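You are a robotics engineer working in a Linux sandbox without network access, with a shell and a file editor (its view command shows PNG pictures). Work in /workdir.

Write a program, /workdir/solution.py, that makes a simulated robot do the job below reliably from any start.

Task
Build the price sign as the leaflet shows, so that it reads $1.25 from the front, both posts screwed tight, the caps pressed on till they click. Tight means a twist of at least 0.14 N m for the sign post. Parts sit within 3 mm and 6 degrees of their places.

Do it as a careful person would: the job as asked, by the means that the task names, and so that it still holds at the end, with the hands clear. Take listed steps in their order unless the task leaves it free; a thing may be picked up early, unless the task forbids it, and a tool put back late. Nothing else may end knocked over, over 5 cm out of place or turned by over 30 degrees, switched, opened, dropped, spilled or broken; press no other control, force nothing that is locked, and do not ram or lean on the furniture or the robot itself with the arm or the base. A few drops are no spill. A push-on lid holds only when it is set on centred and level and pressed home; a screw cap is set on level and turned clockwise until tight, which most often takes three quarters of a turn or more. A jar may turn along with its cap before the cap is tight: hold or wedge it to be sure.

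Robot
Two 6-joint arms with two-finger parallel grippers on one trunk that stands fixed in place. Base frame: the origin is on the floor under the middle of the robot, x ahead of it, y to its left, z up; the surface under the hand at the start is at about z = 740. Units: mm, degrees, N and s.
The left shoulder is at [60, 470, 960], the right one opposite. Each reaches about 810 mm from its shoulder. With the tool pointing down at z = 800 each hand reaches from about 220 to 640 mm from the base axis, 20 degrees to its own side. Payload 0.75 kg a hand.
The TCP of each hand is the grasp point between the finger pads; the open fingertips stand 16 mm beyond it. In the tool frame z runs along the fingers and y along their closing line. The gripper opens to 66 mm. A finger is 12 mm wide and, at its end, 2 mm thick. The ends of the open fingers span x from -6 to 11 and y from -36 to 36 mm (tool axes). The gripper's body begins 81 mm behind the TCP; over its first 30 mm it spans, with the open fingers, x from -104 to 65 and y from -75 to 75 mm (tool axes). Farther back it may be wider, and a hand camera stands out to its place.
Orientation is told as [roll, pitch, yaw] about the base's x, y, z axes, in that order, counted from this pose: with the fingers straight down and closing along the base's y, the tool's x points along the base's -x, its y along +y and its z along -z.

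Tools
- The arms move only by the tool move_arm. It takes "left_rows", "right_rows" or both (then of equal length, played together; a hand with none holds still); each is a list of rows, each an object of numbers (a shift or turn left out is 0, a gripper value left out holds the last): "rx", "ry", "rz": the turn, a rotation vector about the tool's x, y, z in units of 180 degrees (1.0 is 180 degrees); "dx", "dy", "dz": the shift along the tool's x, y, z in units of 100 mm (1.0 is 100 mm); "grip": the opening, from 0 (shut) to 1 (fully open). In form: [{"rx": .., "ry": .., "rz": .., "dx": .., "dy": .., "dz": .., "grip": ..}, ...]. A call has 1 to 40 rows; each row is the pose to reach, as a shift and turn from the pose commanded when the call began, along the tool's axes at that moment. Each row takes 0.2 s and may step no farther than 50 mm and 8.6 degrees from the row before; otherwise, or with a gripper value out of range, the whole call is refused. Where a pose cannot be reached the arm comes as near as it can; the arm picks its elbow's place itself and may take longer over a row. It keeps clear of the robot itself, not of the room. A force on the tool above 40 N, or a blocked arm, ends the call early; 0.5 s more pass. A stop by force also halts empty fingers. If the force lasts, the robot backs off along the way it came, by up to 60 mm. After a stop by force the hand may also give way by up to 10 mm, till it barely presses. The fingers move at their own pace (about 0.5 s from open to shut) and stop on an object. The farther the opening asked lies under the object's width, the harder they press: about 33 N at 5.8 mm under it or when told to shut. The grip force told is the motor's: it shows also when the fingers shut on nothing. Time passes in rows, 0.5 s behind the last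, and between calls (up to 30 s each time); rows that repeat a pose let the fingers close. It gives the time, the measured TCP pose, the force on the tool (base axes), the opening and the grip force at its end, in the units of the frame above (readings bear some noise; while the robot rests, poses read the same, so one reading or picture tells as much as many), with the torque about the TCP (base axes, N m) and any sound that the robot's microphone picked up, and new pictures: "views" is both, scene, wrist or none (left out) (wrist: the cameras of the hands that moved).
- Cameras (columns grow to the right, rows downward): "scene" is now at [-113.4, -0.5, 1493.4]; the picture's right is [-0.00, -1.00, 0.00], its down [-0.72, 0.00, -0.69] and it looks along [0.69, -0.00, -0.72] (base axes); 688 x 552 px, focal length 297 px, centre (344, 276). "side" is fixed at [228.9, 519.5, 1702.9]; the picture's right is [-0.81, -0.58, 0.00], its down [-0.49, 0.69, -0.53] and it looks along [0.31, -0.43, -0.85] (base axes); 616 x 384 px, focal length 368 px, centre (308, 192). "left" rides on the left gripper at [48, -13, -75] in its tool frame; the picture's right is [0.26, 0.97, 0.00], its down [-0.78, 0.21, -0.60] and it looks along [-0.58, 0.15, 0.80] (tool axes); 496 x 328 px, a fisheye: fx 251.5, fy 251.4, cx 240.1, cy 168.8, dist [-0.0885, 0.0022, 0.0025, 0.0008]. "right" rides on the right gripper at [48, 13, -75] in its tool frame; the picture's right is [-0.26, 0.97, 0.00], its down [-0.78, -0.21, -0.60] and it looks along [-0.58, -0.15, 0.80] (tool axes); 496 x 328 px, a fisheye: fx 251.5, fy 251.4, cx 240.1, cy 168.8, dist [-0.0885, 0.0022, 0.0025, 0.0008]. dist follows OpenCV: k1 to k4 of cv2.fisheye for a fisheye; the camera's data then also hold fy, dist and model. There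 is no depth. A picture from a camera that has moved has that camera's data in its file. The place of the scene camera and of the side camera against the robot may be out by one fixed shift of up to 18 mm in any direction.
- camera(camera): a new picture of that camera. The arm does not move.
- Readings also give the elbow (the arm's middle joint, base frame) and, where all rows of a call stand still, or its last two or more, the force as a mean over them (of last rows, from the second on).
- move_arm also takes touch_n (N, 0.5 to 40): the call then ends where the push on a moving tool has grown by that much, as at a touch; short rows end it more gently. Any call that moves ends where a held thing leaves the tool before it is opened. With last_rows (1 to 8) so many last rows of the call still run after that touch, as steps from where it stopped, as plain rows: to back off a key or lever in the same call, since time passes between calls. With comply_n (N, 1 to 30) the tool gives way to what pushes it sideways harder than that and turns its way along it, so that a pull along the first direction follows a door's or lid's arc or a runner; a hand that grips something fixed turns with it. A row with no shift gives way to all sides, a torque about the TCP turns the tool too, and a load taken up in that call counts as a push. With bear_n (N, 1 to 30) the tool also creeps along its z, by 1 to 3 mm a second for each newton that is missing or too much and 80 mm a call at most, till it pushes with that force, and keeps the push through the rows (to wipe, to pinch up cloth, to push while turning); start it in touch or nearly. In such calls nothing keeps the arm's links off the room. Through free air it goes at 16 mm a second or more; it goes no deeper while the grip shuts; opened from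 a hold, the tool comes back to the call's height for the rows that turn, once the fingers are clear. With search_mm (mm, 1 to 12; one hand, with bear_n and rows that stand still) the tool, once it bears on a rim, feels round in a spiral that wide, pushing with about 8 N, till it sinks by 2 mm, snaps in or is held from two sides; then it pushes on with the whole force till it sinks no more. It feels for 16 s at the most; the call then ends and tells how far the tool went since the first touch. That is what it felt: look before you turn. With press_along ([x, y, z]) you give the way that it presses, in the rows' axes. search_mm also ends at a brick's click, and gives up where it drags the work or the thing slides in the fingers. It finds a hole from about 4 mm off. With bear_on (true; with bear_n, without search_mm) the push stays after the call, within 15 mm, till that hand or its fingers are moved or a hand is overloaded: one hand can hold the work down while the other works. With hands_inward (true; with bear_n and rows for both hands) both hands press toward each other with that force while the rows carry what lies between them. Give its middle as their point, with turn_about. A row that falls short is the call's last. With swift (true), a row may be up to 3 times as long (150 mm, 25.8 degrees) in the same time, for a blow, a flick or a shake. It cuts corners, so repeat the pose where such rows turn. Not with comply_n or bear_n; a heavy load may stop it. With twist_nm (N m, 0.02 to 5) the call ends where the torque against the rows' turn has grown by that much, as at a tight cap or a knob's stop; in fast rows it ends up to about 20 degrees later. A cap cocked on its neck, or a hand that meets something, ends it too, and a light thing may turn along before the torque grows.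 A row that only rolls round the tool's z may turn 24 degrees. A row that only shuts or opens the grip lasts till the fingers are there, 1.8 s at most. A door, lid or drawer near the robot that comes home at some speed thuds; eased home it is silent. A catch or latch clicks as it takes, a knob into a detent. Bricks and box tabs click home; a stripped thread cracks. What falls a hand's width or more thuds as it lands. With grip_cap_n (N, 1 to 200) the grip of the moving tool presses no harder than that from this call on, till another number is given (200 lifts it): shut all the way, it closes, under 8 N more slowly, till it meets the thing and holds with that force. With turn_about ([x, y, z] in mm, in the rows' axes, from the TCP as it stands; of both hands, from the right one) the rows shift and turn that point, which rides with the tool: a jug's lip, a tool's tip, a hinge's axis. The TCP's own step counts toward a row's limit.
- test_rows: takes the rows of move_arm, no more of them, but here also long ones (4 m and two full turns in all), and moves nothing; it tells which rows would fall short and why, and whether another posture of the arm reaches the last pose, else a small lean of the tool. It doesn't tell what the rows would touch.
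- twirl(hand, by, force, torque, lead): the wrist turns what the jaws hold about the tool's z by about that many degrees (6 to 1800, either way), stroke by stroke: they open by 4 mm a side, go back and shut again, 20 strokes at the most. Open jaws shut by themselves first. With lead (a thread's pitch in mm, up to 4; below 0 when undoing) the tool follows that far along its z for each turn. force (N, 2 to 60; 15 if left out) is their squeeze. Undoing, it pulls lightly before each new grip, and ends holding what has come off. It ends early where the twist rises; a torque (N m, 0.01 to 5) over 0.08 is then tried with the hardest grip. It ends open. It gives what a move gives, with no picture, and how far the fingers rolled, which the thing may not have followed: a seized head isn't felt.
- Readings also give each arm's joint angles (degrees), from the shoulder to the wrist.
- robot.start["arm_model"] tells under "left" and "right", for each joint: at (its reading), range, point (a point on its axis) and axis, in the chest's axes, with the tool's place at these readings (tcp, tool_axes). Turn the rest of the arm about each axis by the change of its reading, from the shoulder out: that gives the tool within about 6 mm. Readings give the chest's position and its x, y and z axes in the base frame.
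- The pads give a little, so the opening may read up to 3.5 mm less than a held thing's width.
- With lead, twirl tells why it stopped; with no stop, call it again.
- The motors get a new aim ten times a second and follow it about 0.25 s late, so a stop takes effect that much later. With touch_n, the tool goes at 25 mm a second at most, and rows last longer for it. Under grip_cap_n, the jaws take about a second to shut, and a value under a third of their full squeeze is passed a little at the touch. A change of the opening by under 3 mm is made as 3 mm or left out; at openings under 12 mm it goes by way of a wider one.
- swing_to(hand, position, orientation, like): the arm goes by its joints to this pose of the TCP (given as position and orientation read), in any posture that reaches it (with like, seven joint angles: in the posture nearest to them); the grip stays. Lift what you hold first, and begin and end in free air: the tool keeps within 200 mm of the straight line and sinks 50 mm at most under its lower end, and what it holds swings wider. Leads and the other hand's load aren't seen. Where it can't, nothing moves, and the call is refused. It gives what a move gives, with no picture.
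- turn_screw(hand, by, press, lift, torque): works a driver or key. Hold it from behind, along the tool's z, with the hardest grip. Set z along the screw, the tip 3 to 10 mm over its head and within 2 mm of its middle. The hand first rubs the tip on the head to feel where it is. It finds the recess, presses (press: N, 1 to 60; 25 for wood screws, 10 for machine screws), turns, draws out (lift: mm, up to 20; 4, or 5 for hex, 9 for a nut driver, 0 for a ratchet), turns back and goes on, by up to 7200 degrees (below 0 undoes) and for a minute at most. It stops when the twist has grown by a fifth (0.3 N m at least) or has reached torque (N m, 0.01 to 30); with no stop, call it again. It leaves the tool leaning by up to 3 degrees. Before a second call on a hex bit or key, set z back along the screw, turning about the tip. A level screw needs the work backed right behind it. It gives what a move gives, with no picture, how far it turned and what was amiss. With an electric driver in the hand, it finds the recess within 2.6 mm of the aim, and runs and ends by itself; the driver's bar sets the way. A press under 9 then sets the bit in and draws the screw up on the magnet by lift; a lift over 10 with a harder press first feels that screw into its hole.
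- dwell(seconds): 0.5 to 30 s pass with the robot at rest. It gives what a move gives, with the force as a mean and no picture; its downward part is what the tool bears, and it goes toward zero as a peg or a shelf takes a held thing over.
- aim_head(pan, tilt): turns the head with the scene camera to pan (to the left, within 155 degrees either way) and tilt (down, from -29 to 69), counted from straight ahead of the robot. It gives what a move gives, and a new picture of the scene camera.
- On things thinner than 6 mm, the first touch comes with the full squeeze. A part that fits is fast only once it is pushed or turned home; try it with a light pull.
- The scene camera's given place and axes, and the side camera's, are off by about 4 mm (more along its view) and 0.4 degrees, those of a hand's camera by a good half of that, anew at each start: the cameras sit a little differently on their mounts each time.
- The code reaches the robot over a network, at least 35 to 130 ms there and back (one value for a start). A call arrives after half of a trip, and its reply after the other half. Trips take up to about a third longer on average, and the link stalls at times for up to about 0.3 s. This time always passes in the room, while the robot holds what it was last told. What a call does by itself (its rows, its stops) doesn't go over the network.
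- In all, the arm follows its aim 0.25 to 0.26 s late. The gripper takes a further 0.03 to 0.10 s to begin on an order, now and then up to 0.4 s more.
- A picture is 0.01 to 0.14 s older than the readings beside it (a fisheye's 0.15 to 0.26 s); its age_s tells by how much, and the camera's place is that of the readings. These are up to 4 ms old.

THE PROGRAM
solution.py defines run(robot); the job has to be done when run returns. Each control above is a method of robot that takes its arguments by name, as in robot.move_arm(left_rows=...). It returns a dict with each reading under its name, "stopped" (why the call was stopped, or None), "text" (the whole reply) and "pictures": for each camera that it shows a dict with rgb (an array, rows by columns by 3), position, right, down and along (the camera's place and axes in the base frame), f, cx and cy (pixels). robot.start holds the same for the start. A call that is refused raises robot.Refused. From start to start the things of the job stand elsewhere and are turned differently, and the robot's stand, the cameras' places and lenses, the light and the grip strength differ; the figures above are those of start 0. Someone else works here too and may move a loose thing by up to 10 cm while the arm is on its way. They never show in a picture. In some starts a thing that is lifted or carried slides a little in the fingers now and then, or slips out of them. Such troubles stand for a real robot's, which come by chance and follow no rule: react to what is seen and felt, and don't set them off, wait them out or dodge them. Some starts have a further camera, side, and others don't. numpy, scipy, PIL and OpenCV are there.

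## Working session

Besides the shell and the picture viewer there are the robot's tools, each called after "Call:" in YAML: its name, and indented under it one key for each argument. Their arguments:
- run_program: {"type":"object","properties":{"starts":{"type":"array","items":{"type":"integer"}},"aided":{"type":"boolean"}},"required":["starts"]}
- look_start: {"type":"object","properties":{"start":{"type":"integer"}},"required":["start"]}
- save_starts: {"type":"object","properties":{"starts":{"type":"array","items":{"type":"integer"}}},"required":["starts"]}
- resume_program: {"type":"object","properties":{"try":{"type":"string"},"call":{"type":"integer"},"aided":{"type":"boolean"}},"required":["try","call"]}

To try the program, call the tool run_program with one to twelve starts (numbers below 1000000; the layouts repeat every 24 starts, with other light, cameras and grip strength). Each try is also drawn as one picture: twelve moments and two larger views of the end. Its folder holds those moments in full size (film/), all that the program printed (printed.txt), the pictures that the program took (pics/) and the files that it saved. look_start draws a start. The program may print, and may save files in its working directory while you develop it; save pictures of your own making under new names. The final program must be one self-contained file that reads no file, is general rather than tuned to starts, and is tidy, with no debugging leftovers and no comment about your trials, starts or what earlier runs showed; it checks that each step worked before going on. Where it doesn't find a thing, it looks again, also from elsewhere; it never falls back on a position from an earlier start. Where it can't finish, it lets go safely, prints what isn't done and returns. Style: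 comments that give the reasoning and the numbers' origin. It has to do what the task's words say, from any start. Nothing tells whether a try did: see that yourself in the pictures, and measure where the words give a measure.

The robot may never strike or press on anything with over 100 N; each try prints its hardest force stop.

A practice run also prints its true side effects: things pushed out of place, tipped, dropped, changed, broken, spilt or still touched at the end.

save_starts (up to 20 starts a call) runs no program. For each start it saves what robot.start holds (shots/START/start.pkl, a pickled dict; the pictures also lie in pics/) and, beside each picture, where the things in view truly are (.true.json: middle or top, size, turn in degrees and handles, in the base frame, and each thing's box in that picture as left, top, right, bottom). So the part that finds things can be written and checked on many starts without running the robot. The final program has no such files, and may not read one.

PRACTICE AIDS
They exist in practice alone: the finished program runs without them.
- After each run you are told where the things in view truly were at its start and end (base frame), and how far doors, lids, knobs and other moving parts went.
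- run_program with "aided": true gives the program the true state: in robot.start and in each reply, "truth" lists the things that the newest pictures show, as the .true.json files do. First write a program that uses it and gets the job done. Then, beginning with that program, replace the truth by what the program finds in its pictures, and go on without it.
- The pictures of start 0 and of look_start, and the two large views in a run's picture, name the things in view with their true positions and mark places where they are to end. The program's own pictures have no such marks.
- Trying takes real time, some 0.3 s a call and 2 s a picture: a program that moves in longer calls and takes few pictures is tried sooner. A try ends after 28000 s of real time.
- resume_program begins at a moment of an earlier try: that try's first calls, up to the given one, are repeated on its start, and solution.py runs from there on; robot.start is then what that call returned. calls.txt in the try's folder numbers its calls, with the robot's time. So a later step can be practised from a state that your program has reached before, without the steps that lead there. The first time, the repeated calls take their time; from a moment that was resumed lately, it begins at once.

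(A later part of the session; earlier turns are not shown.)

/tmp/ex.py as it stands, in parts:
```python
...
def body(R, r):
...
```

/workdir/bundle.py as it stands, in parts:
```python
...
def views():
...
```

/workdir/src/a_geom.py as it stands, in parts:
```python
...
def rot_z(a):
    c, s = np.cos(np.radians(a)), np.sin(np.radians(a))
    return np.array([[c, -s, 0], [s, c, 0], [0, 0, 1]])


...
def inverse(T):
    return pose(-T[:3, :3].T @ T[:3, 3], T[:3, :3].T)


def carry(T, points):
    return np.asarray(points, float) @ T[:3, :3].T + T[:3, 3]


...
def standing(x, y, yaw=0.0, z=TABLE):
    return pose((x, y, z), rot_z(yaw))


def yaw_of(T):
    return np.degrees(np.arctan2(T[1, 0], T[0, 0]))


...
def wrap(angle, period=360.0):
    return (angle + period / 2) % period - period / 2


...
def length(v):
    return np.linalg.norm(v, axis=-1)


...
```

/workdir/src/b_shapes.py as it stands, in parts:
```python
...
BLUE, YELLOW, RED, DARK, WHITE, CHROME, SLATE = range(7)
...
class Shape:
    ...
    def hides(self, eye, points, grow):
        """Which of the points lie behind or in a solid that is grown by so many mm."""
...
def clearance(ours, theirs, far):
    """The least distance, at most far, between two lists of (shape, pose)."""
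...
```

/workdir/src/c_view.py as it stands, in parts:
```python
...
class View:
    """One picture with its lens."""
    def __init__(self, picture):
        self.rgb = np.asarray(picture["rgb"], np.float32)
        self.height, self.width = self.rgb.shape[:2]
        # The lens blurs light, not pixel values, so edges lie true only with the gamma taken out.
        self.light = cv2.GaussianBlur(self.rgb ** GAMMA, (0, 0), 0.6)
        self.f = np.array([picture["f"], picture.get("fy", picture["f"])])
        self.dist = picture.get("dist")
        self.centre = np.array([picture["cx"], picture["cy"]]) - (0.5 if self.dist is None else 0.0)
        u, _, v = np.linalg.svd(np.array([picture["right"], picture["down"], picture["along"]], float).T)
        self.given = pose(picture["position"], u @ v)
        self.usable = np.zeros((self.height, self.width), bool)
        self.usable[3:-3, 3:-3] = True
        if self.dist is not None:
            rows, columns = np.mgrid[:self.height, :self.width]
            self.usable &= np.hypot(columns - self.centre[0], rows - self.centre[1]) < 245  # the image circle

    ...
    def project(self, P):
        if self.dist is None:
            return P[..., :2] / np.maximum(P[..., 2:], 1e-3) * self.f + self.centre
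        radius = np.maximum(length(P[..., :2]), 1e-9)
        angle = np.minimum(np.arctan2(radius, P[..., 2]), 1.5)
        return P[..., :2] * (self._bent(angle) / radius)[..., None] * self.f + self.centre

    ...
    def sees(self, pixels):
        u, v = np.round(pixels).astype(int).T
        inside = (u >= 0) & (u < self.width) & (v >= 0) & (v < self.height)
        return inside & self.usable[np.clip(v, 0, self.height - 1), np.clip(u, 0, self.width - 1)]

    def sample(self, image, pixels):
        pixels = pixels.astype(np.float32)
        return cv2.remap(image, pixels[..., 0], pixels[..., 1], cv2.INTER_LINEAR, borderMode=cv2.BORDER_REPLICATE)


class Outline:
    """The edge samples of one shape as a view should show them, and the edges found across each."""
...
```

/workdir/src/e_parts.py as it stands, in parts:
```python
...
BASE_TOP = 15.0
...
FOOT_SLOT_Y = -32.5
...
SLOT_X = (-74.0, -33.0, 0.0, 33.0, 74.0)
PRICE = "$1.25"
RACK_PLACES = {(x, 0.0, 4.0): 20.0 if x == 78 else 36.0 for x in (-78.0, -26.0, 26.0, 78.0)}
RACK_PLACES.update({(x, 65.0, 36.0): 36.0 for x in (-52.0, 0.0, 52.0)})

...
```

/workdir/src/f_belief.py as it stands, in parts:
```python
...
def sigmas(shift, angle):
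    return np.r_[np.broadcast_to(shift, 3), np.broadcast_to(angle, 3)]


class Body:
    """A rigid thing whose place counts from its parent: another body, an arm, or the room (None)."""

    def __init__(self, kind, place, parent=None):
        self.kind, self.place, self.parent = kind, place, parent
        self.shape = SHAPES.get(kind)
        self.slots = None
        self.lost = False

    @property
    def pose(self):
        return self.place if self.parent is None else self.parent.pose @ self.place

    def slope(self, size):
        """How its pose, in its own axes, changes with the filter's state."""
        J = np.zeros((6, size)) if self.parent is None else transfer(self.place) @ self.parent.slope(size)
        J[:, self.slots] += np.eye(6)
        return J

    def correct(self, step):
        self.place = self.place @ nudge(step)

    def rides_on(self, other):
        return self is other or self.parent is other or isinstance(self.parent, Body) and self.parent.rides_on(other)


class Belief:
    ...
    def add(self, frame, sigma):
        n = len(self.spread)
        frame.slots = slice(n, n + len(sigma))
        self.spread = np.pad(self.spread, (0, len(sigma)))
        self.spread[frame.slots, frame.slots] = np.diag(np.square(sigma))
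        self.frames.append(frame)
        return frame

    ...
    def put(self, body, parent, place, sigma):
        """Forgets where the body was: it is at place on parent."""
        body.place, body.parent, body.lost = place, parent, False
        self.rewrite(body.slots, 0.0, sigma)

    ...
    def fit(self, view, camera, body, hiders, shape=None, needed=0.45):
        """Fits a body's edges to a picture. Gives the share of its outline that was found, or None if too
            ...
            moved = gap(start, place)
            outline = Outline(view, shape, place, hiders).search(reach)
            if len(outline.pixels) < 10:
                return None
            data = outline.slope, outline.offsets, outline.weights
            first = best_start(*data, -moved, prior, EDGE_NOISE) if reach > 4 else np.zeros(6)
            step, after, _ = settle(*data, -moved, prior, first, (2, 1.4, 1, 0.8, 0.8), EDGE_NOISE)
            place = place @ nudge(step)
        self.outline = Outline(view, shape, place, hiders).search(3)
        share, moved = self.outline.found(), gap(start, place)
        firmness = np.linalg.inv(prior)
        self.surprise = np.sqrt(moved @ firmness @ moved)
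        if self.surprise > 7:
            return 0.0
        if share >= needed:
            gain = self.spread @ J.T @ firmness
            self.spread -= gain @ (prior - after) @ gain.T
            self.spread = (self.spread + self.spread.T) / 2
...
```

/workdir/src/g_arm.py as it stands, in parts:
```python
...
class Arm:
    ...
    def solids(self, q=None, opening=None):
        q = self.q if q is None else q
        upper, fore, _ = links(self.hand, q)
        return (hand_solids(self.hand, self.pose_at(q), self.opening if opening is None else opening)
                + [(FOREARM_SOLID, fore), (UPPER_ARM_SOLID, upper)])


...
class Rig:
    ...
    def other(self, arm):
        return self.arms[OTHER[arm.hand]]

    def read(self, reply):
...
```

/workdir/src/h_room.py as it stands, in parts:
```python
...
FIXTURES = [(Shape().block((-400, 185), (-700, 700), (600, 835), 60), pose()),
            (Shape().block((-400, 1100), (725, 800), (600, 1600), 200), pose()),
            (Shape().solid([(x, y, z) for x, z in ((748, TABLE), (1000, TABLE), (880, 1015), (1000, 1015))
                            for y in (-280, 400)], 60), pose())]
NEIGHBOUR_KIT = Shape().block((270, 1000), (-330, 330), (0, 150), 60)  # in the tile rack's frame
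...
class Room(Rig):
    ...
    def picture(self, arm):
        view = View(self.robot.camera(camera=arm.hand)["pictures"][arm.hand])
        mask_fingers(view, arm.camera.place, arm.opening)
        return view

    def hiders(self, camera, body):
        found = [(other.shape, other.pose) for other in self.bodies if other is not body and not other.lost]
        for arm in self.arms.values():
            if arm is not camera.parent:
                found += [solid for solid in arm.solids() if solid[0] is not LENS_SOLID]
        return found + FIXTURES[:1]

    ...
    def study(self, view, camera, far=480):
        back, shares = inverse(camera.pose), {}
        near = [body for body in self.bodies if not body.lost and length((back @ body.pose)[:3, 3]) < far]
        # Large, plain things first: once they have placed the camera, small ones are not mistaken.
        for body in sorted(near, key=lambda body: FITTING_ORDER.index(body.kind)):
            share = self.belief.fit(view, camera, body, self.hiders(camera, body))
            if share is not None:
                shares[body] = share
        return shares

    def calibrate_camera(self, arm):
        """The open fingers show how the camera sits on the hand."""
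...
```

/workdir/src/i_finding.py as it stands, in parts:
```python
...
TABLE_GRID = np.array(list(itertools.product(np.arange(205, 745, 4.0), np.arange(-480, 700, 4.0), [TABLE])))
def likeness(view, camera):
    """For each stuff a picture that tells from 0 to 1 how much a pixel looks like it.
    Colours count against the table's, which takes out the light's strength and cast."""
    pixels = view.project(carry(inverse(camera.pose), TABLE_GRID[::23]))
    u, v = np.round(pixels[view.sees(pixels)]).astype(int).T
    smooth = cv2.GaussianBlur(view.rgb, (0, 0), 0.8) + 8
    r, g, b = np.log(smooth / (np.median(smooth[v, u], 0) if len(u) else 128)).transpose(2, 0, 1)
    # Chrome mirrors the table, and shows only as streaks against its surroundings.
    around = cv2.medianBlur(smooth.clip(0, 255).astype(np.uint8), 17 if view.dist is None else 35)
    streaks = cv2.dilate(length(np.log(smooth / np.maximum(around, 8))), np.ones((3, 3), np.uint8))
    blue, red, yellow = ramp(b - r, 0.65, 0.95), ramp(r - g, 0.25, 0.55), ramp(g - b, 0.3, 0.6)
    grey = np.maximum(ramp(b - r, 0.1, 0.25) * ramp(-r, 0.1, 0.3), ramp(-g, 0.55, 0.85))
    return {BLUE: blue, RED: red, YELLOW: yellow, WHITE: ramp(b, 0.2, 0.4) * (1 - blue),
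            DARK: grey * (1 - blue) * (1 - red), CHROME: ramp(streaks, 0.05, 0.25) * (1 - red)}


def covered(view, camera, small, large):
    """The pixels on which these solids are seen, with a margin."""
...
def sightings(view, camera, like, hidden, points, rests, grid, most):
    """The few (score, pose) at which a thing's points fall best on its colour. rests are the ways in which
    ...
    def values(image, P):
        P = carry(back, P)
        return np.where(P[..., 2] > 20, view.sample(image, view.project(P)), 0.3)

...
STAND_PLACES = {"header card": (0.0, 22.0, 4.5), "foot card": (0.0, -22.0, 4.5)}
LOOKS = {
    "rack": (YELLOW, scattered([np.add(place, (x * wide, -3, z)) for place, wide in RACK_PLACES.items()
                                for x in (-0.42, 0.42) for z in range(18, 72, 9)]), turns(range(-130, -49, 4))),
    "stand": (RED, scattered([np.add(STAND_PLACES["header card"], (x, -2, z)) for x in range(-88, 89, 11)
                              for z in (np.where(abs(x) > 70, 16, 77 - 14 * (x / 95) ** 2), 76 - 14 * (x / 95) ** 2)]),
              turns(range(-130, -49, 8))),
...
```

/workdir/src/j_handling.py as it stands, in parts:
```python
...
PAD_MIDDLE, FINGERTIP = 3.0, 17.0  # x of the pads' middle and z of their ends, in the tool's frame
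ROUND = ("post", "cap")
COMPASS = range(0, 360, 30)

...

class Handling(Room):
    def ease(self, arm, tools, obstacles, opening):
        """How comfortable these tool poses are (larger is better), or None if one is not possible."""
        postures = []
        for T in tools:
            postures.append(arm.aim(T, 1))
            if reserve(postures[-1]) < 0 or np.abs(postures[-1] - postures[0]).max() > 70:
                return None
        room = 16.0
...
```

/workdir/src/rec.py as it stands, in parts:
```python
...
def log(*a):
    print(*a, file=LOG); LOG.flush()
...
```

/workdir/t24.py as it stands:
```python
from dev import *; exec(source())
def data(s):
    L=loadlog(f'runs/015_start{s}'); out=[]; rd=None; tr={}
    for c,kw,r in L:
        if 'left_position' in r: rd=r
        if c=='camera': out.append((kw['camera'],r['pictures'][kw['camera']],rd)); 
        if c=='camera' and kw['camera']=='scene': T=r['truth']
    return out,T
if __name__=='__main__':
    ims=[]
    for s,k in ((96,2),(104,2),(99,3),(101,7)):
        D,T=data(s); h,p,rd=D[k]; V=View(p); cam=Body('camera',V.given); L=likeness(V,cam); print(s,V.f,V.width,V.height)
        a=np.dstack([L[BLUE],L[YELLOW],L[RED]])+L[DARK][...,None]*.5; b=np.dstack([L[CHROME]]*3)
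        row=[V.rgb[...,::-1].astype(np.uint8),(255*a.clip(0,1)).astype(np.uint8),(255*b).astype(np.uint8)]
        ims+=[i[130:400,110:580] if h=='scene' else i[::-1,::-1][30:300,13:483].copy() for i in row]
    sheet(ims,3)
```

View /workdir/v/a.png

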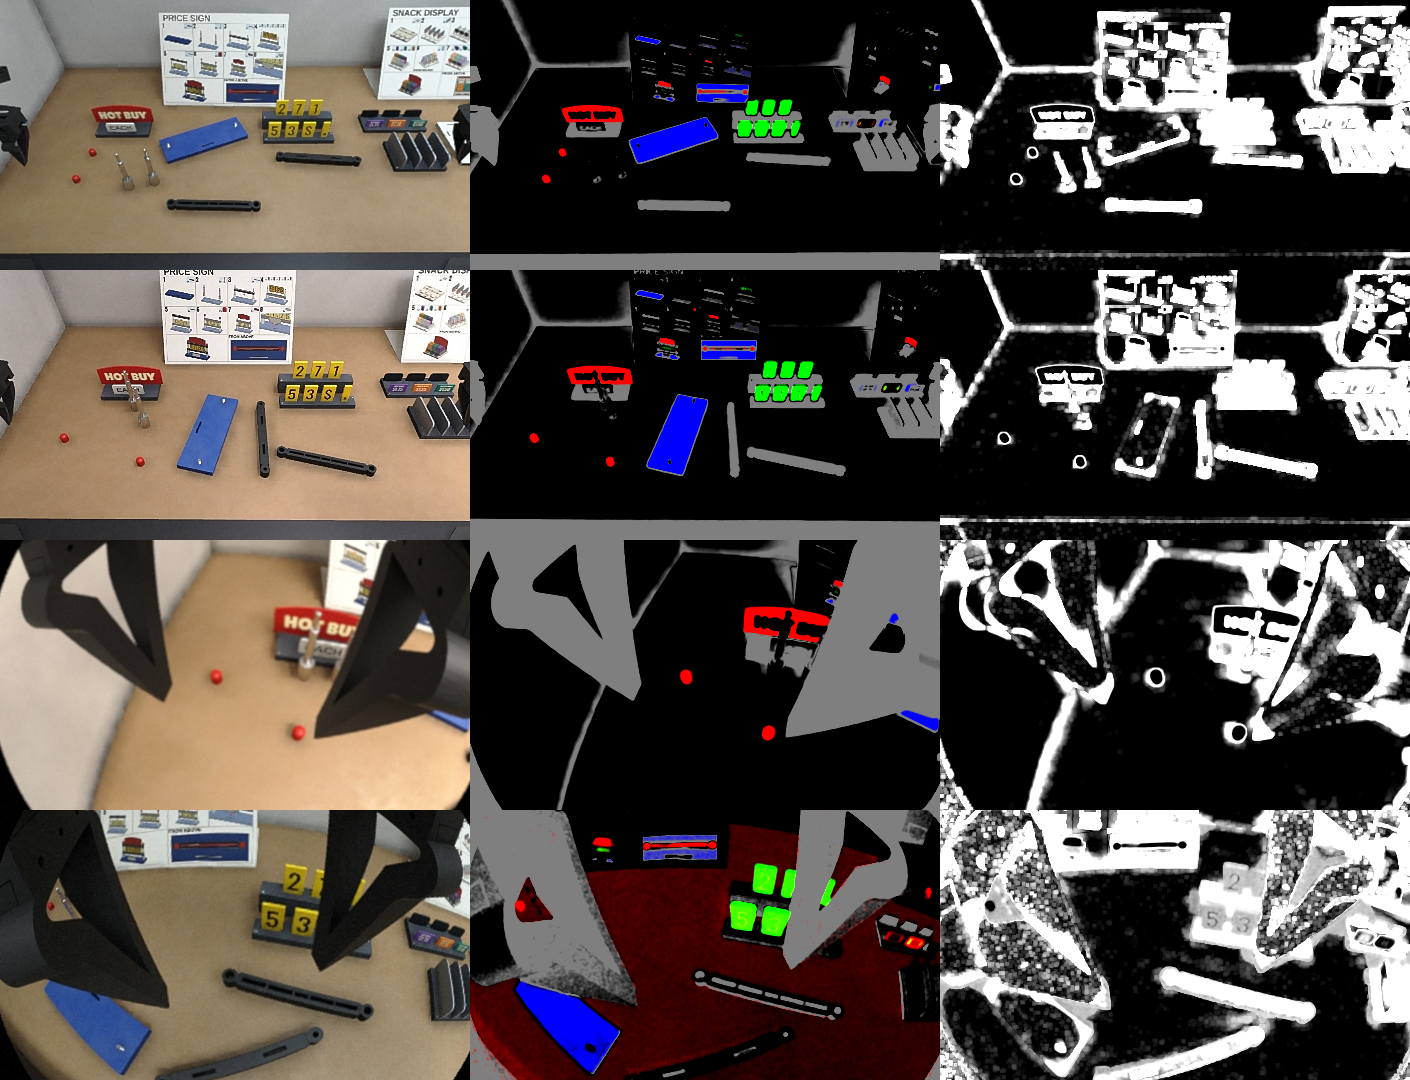

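```bash
cd /workdir && python - <<'E'
p='src/i_finding.py'; s=open(p).read()
s=s.replace('''    r, g, b = np.log(smooth / (np.median(smooth[v, u], 0) if len(u) else 128)).transpose(2, 0, 1)
''','''    table = smooth[v, u][smooth[v, u, 0] > 1.1 * smooth[v, u, 2]]  # wood is the only large thing redder than blue
    r, g, b = np.log(smooth / (np.median(table, 0) if len(table) else 128)).transpose(2, 0, 1)
''')
s+='''
LOOSE = ("base", "tile rail", "grooved rail", "cap", "post")

# Slots that tell the base's front from its back, and the tile rail from the grooved one: points in the
# slots, and the steps from there to points that are plain on either.
MARKS = {"base": ([(x, FOOT_SLOT_Y, BASE_TOP - 1) for x in range(-14, 15, 4)], [(0, -2 * FOOT_SLOT_Y, 0)]),
         "tile rail": ([(x, 0, 19) for x in (-86, -80, -74, -4, 4, 74, 80, 86)], [(0, -7.5, 1), (0, 7.5, 1)])}


def in_sight(view, camera, points, hiders):
    """The pixels of points in the room, and which of them the picture shows."""
    P = carry(inverse(camera.pose), points)
    pixels = view.project(P)
    seen = (P[:, 2] > 5) & view.sees(pixels)
    for shape, place in hiders:
        back = inverse(place)
        seen[seen] = ~shape.hides(carry(back, camera.pose[:3, 3]), carry(back, points[seen]), 0.5)
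    return pixels, seen


def slot_contrast(view, camera, body, hiders):
    """How much darker, as a logarithm, a base's or rail's marks are than plain; None if they are hidden."""
    points, steps = MARKS["base" if body.kind == "base" else "tile rail"]
    points = np.add(points, (0, 0, 2 * (body.kind == "grooved rail")))
    levels, seen = [], True
    for step in [(0, 0, 0)] + steps:
        pixels, shown = in_sight(view, camera, carry(body.pose, points + step), hiders)
        levels.append(np.log(view.sample(view.rgb, pixels[None])[0].mean(1) + 8))
        seen = seen & shown
    return float(np.mean((np.mean(levels[1:], 0) - levels[0])[seen])) if np.sum(seen) >= 4 else None


class Finding(Room):
    def __init__(self, robot):
        super().__init__(robot)
        self.head = None

    def overview(self):
        view = View(self.robot.camera(camera="scene")["pictures"]["scene"])
        if self.head is None:
            self.head = self.belief.add(Body("camera", view.given), sigmas(9.0, 0.4))
        return view

    def stand(self, body, place, shift, angle):
        """The body lies on the table at place, give or take so many mm and degrees."""
        upright = place[2, 2] > 0.9
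        self.belief.put(body, None, place, np.zeros(6))
        tilt = 0.05 if upright else 2.0
        sigma = sigmas((shift, shift, 0.1 if upright else 1.0), (tilt, tilt, 0 if upright and body.kind in ROUND else angle))
        axes = np.kron(np.eye(2), place[:3, :3])
        self.belief.spread[body.slots, body.slots] = axes.T @ np.diag(sigma ** 2) @ axes

    def search(self, body, view, camera, near=None):
        """Looks for a lost body in one picture, all over the table or within 140 mm of a point."""
        stuff, points, rests = LOOKS[body.kind]
        if view.likeness is None:
            view.likeness = likeness(view, camera)
        known = [other for other in self.bodies if not other.lost and other is not body]
        small = [(other.shape, other.pose) for other in known if stuff == CHROME or stuff in MISTAKEN[other.kind]]
        small += [solid for arm in self.arms.values() if arm is not camera.parent for solid in arm.solids()]
        large = FIXTURES + [(NEIGHBOUR_KIT, other.pose) for other in known if other.kind == "rack"]
        grid = TABLE_GRID if near is None else TABLE_GRID[length(TABLE_GRID[:, :2] - near[:2]) < 140]
        found = sightings(view, camera, view.likeness[stuff], covered(view, camera, small, large), points, rests, grid, 5)
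        hiders, old, trials = self.hiders(camera, body), (body.parent, body.place), []
        for score, place in found:
            self.stand(body, place, 5.0, 10.0 if body.kind == "stand" else 3.0)
            share = self.belief.fit(view, camera, body, hiders, needed=np.inf)
            body.place = camera.pose @ self.belief.fitted if share else place
            if share and self.suits(body, view, camera, hiders):
                trials.append((share + score, body.place))
            self.trial = (body.kind, score, share, body.place)
        merit, place = max(trials, key=lambda trial: trial[0], default=(0, None))
        if merit < 1.15:
            self.belief.put(body, *old, sigmas(3.0, 3.0))
            body.lost = True
            return False
        self.stand(body, standing(*place[:2, 3], yaw_of(place)), 4.0, 2.5)
        self.belief.fit(view, camera, body, hiders)
        return True

    def suits(self, body, view, camera, hiders):
        """Whether a find is the right rail and stands in no other thing; a base is turned to have its slot in front."""
        if clearance([(body.shape, body.pose)], [(o.shape, o.pose) for o in self.bodies if not o.lost and o is not body], 1) < -4:
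            return False
        if body.kind != "base" and not body.kind.endswith("rail"):
            return True
        contrast = self.contrast = slot_contrast(view, camera, body, hiders)
        if contrast is None:
            return False
        if body.kind == "base":
            body.place = body.place @ pose(R=rot_z(180 * (contrast < 0)))
            return abs(contrast) > 0.15
        return True


# The stuffs for which each kind could be taken.
MISTAKEN = {"base": (DARK,), "rack": (DARK,), "stand": (DARK,), "tile rail": (DARK,), "grooved rail": (DARK,),
            "tile": (YELLOW, DARK), "point tile": (YELLOW, DARK), "cap": (RED,), "header card": (RED, WHITE, DARK),
            "foot card": (WHITE, DARK), "post": ()}
'''
open(p,'w').write(s)
p='src/c_view.py'; s=open(p).read()
s=s.replace("        self.usable = np.zeros(","        self.likeness = None\n        self.usable = np.zeros(")
open(p,'w').write(s)
p='src/f_belief.py'; s=open(p).read()
s=s.replace("        self.outline = Outline(view, shape, place, hiders).search(3)\n","        self.fitted, self.outline = place, Outline(view, shape, place, hiders).search(3)\n")
open(p,'w').write(s)
p='src/j_handling.py'; s=open(p).read()
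s=s.replace('ROUND = ("post", "cap")\n','').replace("class Handling(Room)","class Handling(Finding)"); open(p,'w').write(s)
p='src/e_parts.py'; s=open(p).read()
s=s.replace('PRICE = "$1.25"\n','PRICE = "$1.25"\nROUND = ("post", "cap")\n'); open(p,'w').write(s)
E
cat > t25.py <<'E'
from t24 import *
KINDS = {'sign base': 'base', 'sign post': 'post', 'post cap': 'cap', 'tile rail': 'tile rail', 'grooved rail': 'grooved rail'}
class Stub:
    def __init__(s,rd): s.start=rd
def furnish(R,b):
    if b.kind=='rack':
        for p,w in RACK_PLACES.items(): R.add('tile' if w>30 else 'point tile',pose(p),sigmas((.4,.3,.2),(1,.4,.5)),b)
    if b.kind=='stand':
        for k,p in STAND_PLACES.items(): R.add(k,pose(p),sigmas((2,2,1),(1.5,.4,.5)),b)
if __name__=='__main__':
  for s in range(96,108):
    D,T=data(s); h,p,rd=D[2]; R=Finding(Stub(rd)); V=View(p); R.head=R.belief.add(Body("camera", V.given), sigmas(9.0, 0.4)); t=time.process_time(); out=[]
    for k in ('rack','stand','base','tile rail','grooved rail','cap','cap','post','post'):
        b=R.add(k,standing(0,0),np.zeros(6)); b.lost=True; R.contrast=None; ok=R.search(b,V,R.head)
        if not ok: out.append(k+' -'); continue
        furnish(R,b); P=b.pose[:2,3]
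        if k=='rack': e=P-(np.array(next(t['centre'] for t in T if t['name']=='five tile')[:2])-(0,78)); x='%.0f'%(yaw_of(b.pose)+90)
        elif k=='stand': e=P-(np.array(next(t['centre'] for t in T if t['name']=='red header card')[:2])-(22,0)); x='%.0f'%(yaw_of(b.pose)+90)
        else:
            t0=min((t for t in T if t['name'] in KINDS and KINDS[t['name']][-3:]==k[-3:]),key=lambda t:length(P-t['centre'][:2])); e=P-t0['centre'][:2]; x=''
            if k=='base': x='%.0f'%wrap(yaw_of(b.pose)-t0['yaw'])
            if k=='base' or 'rail' in k: x+=' %s c%.2f'%(t0['name'][0],slot_contrast(V,R.head,b,R.hiders(R.head,b)))
        out.append('%s(%.0f %.0f) %s %.2f'%(k[:2],*e,x,R.belief.outline.found()))
    print(s,'%.0fs'%(time.process_time()-t),' | '.join(out))
E
python t25.py
```

```text
96 10s ra(-10 -12) 0 0.61 | st(-14 -11) -0 0.74 | ba(-11 -12) -0 s c0.38 0.98 | ti(-9 -14)  g c0.04 0.94 | gr(-12 -12)  t c1.35 0.96 | cap - | cap - | po(-12 -11)  0.94 | po(-12 -11)  0.95
97 10s ra(6 -3) -0 0.58 | stand - | ba(4 -2) 0 s c0.92 0.90 | ti(3 -5)  t c2.07 0.96 | gr(4 -4)  g c-0.05 0.97 | cap - | cap - | po(2 -1)  0.95 | po(-19 -8)  0.70
98 10s ra(12 12) 0 0.63 | st(8 13) 0 0.70 | ba(10 10) 0 s c0.46 0.98 | ti(12 8)  g c-0.02 0.94 | gr(12 11)  t c0.84 0.98 | cap - | cap - | po(6 11)  0.89 | po(6 12)  0.94
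99 11s ra(10 6) -0 0.56 | stand - | ba(8 6) 1 s c0.58 0.96 | ti(8 6)  t c1.69 0.97 | gr(8 5)  g c-0.00 0.97 | cap - | cap - | po(6 8)  0.84 | po(8 8)  0.82
100 10s ra(3 -4) -0 0.61 | st(3 1) 0 0.88 | ba(2 0) 0 s c0.41 0.90 | ti(1 -6)  g c0.06 0.95 | gr(-1 -2)  t c1.03 0.97 | cap - | cap - | po(-0 -1)  0.90 | po(1 1)  0.91
101 11s ra(13 17) 0 0.60 | st(10 20) -0 0.76 | ba(11 16) 1 s c0.77 0.96 | ti(14 15)  g c-0.01 0.94 | gr(13 17)  t c0.86 0.96 | cap - | cap - | po(8 18)  0.90 | po(8 17)  0.83
102 10s ra(10 4) -0 0.67 | st(14 7) -0 0.73 | ba(11 5) -1 s c0.51 0.95 | ti(11 4)  g c0.11 0.98 | gr(9 4)  t c0.69 0.94 | cap - | cap - | po(10 5)  0.95 | po(52 -704)  0.60
103 10s ra(4 11) -0 0.56 | st(-0 16) 0 0.72 | ba(-1 12) 0 s c0.51 0.95 | ti(1 10)  g c0.02 0.95 | gr(1 10)  t c0.73 0.97 | cap - | cap - | po(-4 13)  0.96 | po(134 -256)  0.67
104 14s ra(14 -5) -0 0.62 | stand - | ba(17 -3) -1 s c1.02 0.96 | ti(15 -5)  t c1.95 0.96 | gr(16 -4)  g c-0.04 0.95 | cap - | cap - | po(18 -2)  0.97 | po(41 30)  0.71
105 12s ra(2 4) -0 0.70 | st(3 3) -1 0.84 | ba(3 5) 0 s c0.50 0.99 | ti(3 3)  g c0.06 0.94 | gr(2 4)  t c0.68 0.94 | cap - | cap - | po(3 4)  0.89 | po(3 4)  0.89
106 12s ra(-11 4) -0 0.61 | st(-10 5) -1 0.74 | ba(-10 4) 0 s c0.57 0.95 | ti(-10 3)  t c1.63 0.98 | gr(-10 3)  g c-0.03 0.98 | cap - | cap - | po(-11 4)  0.88 | po(-11 6)  0.87
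107 12s ra(4 -8) -0 0.64 | st(10 -6) -1 0.67 | ba(7 -6) -1 s c0.91 0.98 | ti(7 -8)  g c-0.02 0.94 | gr(4 -8)  t c1.22 0.94 | cap - | cap - | po(7 -5)  0.89 | po(5 -7)  0.94
```

```bash
cd /workdir && python - <<'E'
p='src/i_finding.py'; s=open(p).read()
i=s.index("        hiders, old, trials ="); j=s.index("# The stuffs for which")
s=s[:i]+'''        hiders, old, trials = self.hiders(camera, body), (body.parent, body.place), []
        for score, place in found:
            self.stand(body, place, 5.0, 10.0 if body.kind == "stand" else 3.0)
            share = self.belief.fit(view, camera, body, hiders, needed=np.inf)
            if share:
                body.place = camera.pose @ self.belief.fitted
            elif share is None and body.kind == "cap":
                share = score  # too small in this picture for its edges to tell
            self.trials.append((body.kind, round(float(score), 2), share and round(share, 2), body.place[:2, 3].round()))
            if share and share > (0.76 if stuff == CHROME else 0.5) and self.suits(body, view, camera, hiders):
                trials.append((share + score, body.place))
        merit, place = max(trials, key=lambda trial: trial[0], default=(0, None))
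        if merit < 1.1:
            self.belief.put(body, *old, sigmas(3.0, 3.0))
            body.lost = True
            return False
        self.stand(body, standing(*place[:2, 3], yaw_of(place)), 12.0 if body.kind == "cap" else 5.0, 2.5)
        self.belief.fit(view, camera, body, hiders)
        body.checked = False
        return True

    def suits(self, body, view, camera, hiders):
        """Whether a find is the right rail and stands in no other thing; a base is turned to have its slot in front."""
        others = [(other.shape, other.pose) for other in self.bodies if not other.lost and not other.rides_on(body)]
        if clearance([(body.shape, body.pose)], others, 1) < -4:
            return False
        if body.kind != "base" and not body.kind.endswith("rail"):
            return True
        contrast = slot_contrast(view, camera, body, hiders)
        if contrast is None:
            return False
        if body.kind == "base":
            body.place = body.place @ pose(R=rot_z(180 * (contrast < 0)))
            return abs(contrast) > 0.15
        # The tile rail's slots are darker by 0.7 and more; the grooved rail is plain there to within 0.1.
        return (contrast > 0.35) == (body.kind == "tile rail")

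    def review(self, views):
        """Fits all that the pictures (view, camera) show, and looks in them for what is lost or has been moved.
        Gives for each body in view the best share of its outline that was found."""
        shares = {}
        for view, camera in views:
            for body, share in self.study(view, camera).items():
                shares[body] = max(share, shares.get(body, 0.0))
        for body in self.bodies:
            body.checked |= shares.get(body, 0.0) > 0.55
            if body.kind in LOOSE and body.parent is None and shares.get(body, 1.0) < (0.25 if body.checked else 0.4):
                body.lost = True
        for body in sorted(self.bodies, key=lambda body: list(LOOKS).index(body.kind) if body.kind in LOOKS else 99):
            if body.lost and body.kind in LOOKS:
                any(self.search(body, view, camera) for view, camera in views)
        return shares


'''+s[j:]
s=s.replace("        self.head = None\n","        self.head = None\n        self.trials = []\n")
open(p,'w').write(s)
p='src/f_belief.py'; s=open(p).read()
s=s.replace("        self.lost = False\n","        self.lost = self.checked = False\n")
open(p,'w').write(s)
E
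cat > t26.py <<'E'
from t25 import *
def err(R,T):
    out=[]
    for b in R.bodies:
        k=b.kind; P=b.pose[:2,3]
        if k not in LOOKS: continue
        if b.lost: out.append(k[:2]+' -'); continue
        if k=='rack': e=P-(np.array(next(t['centre'] for t in T if t['name']=='five tile')[:2])-(0,78))
        elif k=='stand': e=P-(np.array(next(t['centre'] for t in T if t['name']=='red header card')[:2])-(22,0))
        else:
            t0=min((t for t in T if KINDS.get(t['name'])==k),key=lambda t:length(P-t['centre'][:2])); e=P-t0['centre'][:2]
            if k=='base' and abs(wrap(yaw_of(b.pose)-t0['yaw']))>5: e*=999
        out.append('%s%s%.0f'%(k[:2],'=' if b.checked else '?',length(e)))
    return ' '.join(out)
def survey(s,verbose=True):
    D,T=data(s); R=Finding(Stub(D[0][2])); views=[]
    for h,p,rd in D[:2]:
        R.robot.camera=lambda camera:{'pictures':{camera:p}}; R.calibrate_camera(R.arms[h])
    for k in ('rack','stand','base','tile rail','grooved rail','cap','cap','post','post'):
        b=R.add(k,standing(0,0),np.zeros(6)); b.lost=True; furnish(R,b)
    last=''
    for i,(h,p,rd) in enumerate(D[2:]):
        R.read(rd); R.robot.camera=lambda camera:{'pictures':{camera:p}}; R.trials=[]
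        V,cam=(R.overview(),R.head) if h=='scene' else (R.picture(R.arms[h]),R.arms[h].camera)
        sh=R.review([(V,cam)]); e=err(R,T); views.append((V,cam.pose.copy()))
        if verbose and (i in (0,3,6) or '-' in last): print(s,i,e,[t for t in R.trials if t[0]=='stand' and 'st -' in e or t[0]=='post' and 'po -' in e and i<4][:3])
        last=e
    return R,views
if __name__=='__main__':
    for s in sys.argv[1:] or range(96,108): survey(int(s))
E
sed -i 's/if other is not body and not other.lost\]/if other is not body and not other.missing]/; s/for body in self.bodies if not body.lost and length/for body in self.bodies if not body.missing and length/' src/h_room.py
sed -i 's/known = \[other for other in self.bodies if not other.lost and other is not body\]/known = [other for other in self.bodies if not other.missing]/; s/for other in self.bodies if not other.lost and not other.rides_on(body)/for other in self.bodies if not other.missing and not other.rides_on(body)/' src/i_finding.py
python - <<'E'
p='/workdir/src/f_belief.py'; s=open(p).read()
s=s.replace('''    def slope(self, size):
        """How its pose''','''    @property
    def missing(self):
        return self.lost or isinstance(self.parent, Body) and self.parent.missing

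    def slope(self, size):
        """How its pose''')
open(p,'w').write(s)
p='/workdir/src/i_finding.py'; s=open(p).read()
s=s.replace("hiders, old, trials = self.hiders(camera, body), (body.parent, body.place), []","hiders, old, trials = self.hiders(camera, body), (body.parent, body.place), []")
open(p,'w').write(s)
E
time python t26.py 2>&1 | cut -c1-250
```

```text
96 0 ra?17 st?17 ba?17 ti?16 gr?18 ca?14 ca?19 po?16 po?17 []
96 3 ra?17 st=14 ba=16 ti=14 gr?18 ca=14 ca=13 po=14 po=13 []
96 6 ra=14 st=13 ba=14 ti=13 gr=14 ca=13 ca=13 po=13 po=12 []
97 0 ra?5 st - ba?4 ti?6 gr?6 ca?268 ca?260 po?2 po?3 [('stand', 0.72, 0.27, array([581., 318.])), ('stand', 0.66, 0.2, array([583., 274.])), ('stand', 0.63, 0.26, array([587., 322.]))]
97 1 ra?5 st?8 ba?4 ti?6 gr?6 ca?268 ca?260 po=2 po=3 []
97 3 ra?5 st?8 ba=4 ti=5 gr?5 ca?268 ca?260 po=3 po=4 []
97 6 ra=4 st?7 ba=4 ti=4 gr=4 ca?268 ca?260 po=3 po=3 []
98 0 ra?16 st?15 ba?14 ti?16 gr?14 ca?13 ca?14 po?12 po?13 []
98 2 ra?17 st=18 ba - ti?16 gr?13 ca=24 ca?24 po=13 po?23 []
98 3 ra?17 st=19 ba?24 ti?16 gr?13 ca=23 ca=23 po=12 po=22 []
98 6 ra=12 st=21 ba?26 ti=12 gr=11 ca=23 ca=23 po=12 po=23 []
99 0 ra?12 st?13 ba?11 ti?11 gr?10 ca?11 ca?16 po - po - [('post', 0.61, 0.59, array([ 639., -449.])), ('post', 0.59, 0.57, array([ 659., -462.])), ('post', 0.56, 0.49, array([ 684., -469.]))]
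99 1 ra?12 st?13 ba?11 ti?11 gr?11 ca=10 ca=9 po - po - [('post', 0.53, 0.51, array([565., 323.])), ('post', 0.53, 0.26, array([496., 342.])), ('post', 0.5, 0.67, array([587., 358.]))]
99 2 ra?11 st?12 ba?11 ti?10 gr?10 ca=11 ca=8 po - po - [('post', 0.53, 0.14, array([572.,  20.])), ('post', 0.51, 0.14, array([618., -34.])), ('post', 0.49, 0.12, array([584.,   8.]))]
99 3 ra?11 st?11 ba=10 ti=10 gr?10 ca=9 ca=9 po - po - [('post', 0.6, 0.68, array([581., 357.])), ('post', 0.51, 0.5, array([445., -41.])), ('post', 0.5, 0.33, array([575., 308.]))]
99 4 ra=9 st?11 ba=9 ti=9 gr=9 ca=9 ca=8 po - po - []
99 5 ra=10 st?10 ba=9 ti=9 gr=9 ca=9 ca=8 po - po - []
99 6 ra=10 st?9 ba=9 ti=9 gr=9 ca=8 ca=7 po - po - []
100 0 ra?4 st?3 ba?1 ti?2 gr?6 ca?2 ca?3 po?1 po?0 []
100 3 ra?3 st?3 ba=1 ti=0 gr?6 ca=2 ca=2 po=1 po=2 []
100 6 ra=2 st?2 ba=1 ti=1 gr=2 ca=1 ca=1 po=0 po=1 []
101 0 ra?21 st?21 ba?19 ti?21 gr?20 ca?21 ca?24 po?19 po?19 []
101 3 ra?20 st?20 ba=18 ti?20 gr?18 ca=24 ca=21 po=19 po=19 []
101 6 ra=17 st?18 ba=15 ti=17 gr=17 ca=21 ca=19 po=17 po=17 []
102 0 ra?11 st?15 ba?12 ti?10 gr?10 ca?17 ca?16 po?12 po - [('post', 0.96, 0.92, array([469., 415.])), ('post', 0.85, 0.96, array([474., 418.])), ('post', 0.82, 0.4, array([439., 391.]))]
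102 1 ra?10 st?14 ba=11 ti?9 gr?10 ca=14 ca?16 po=12 po?11 []
102 3 ra?10 st?14 ba=11 ti=9 gr=9 ca=13 ca=11 po=12 po=11 []
102 6 ra=8 st?13 ba=10 ti=8 gr=8 ca=13 ca=10 po=11 po=11 []
103 0 ra?12 st?15 ba?12 ti?11 gr?10 ca?18 ca?15 po?14 po - [('post', 0.72, 0.9, array([486., 298.])), ('post', 0.62, 0.53, array([453., 284.])), ('post', 0.61, 0.85, array([491., 301.]))]
103 1 ra?12 st=15 ba - ti?10 gr?10 ca=15 ca=14 po?13 po - [('post', 0.61, 0.24, array([388.,  87.])), ('post', 0.57, 0.57, array([383.,  60.])), ('post', 0.57, 0.23, array([464., 175.]))]
103 2 ra?11 st=14 ba - ti?10 gr?9 ca=15 ca=13 po=12 po - [('post', 0.69, 0.27, array([550., 191.])), ('post', 0.67, 0.2, array([523., 200.])), ('post', 0.67, 0.18, array([459., 140.]))]
103 3 ra?11 st=14 ba?12 ti?10 gr?9 ca=14 ca=13 po=12 po?13 []
103 6 ra=11 st=12 ba=10 ti=10 gr=9 ca=12 ca=12 po=10 po?11 []
104 0 ra?15 st - ba?17 ti?15 gr?16 ca?335 ca?293 po?18 po - [('stand', 0.68, 0.34, array([603., 318.])), ('stand', 0.63, 0.22, array([586., 285.])), ('stand', 0.57, 0.28, array([605., 286.]))]
104 1 ra?15 st?17 ba?17 ti?15 gr?16 ca?335 ca?293 po?18 po - [('post', 0.78, 0.28, array([331., 185.])), ('post', 0.77, 0.39, array([334., 138.])), ('post', 0.65, 0.36, array([340., 109.]))]
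104 2 ra?14 st=7 ba - ti?15 gr?16 ca?335 ca?293 po=15 po - [('post', 0.83, 0.33, array([336., 118.])), ('post', 0.67, 0.32, array([339., 153.])), ('post', 0.66, 0.28, array([337., 100.]))]
104 3 ra?14 st=8 ba?7 ti?15 gr=15 ca?335 ca?293 po?7 po - [('post', 0.81, 0.79, array([496., 252.])), ('post', 0.66, 0.4, array([370., 149.])), ('post', 0.63, 0.3, array([470., 233.]))]
104 4 ra=12 st=8 ba?8 ti=12 gr=14 ca?335 ca?293 po?8 po - []
104 5 ra=11 st=9 ba?9 ti=11 gr=13 ca?335 ca?293 po?8 po - []
104 6 ra=11 st=8 ba=8 ti=11 gr=13 ca?335 ca?293 po?6 po - []
105 0 ra?4 st?4 ba?6 ti?6 gr?4 ca?10 ca?10 po?5 po?5 []
105 3 ra?4 st?7 ba=5 ti=6 gr?2 ca=9 ca=7 po=6 po=7 []
105 6 ra=3 st?5 ba=5 ti=5 gr=4 ca=7 ca=5 po=5 po=6 []
106 0 ra?12 st?13 ba?11 ti?10 gr?11 ca?12 ca?12 po?12 po?12 []
106 2 ra?10 st=15 ba=11 ti?9 gr?8 ca=13 ca=13 po - po=14 [('post', 1.0, 0.41, array([341., 304.])), ('post', 0.59, 0.43, array([673., 198.])), ('post', 0.57, 0.26, array([652., 227.]))]
106 3 ra?10 st=15 ba=11 ti=9 gr?9 ca=13 ca=13 po - po=14 [('post', 0.73, 0.3, array([350., 279.])), ('post', 0.6, 0.37, array([676., 203.])), ('post', 0.58, 0.26, array([669., 156.]))]
106 4 ra=10 st=15 ba=11 ti=9 gr=9 ca=13 ca=13 po - po=14 []
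106 5 ra=10 st=15 ba=11 ti=10 gr=10 ca=13 ca=13 po - po=14 []
106 6 ra=10 st=14 ba=11 ti=10 gr=10 ca=12 ca=13 po?11 po=13 []
107 0 ra?8 st?11 ba?9 ti?9 gr?9 ca?10 ca?11 po?8 po?8 []
107 3 ra?8 st=9 ba=8 ti=9 gr?9 ca?10 ca=7 po=7 po=8 []
107 6 ra=8 st=10 ba=8 ti=9 gr=6 ca?10 ca=8 po=7 po=8 []
real	2m1.876s
user	2m59.694s
sys	0m1.219s
```

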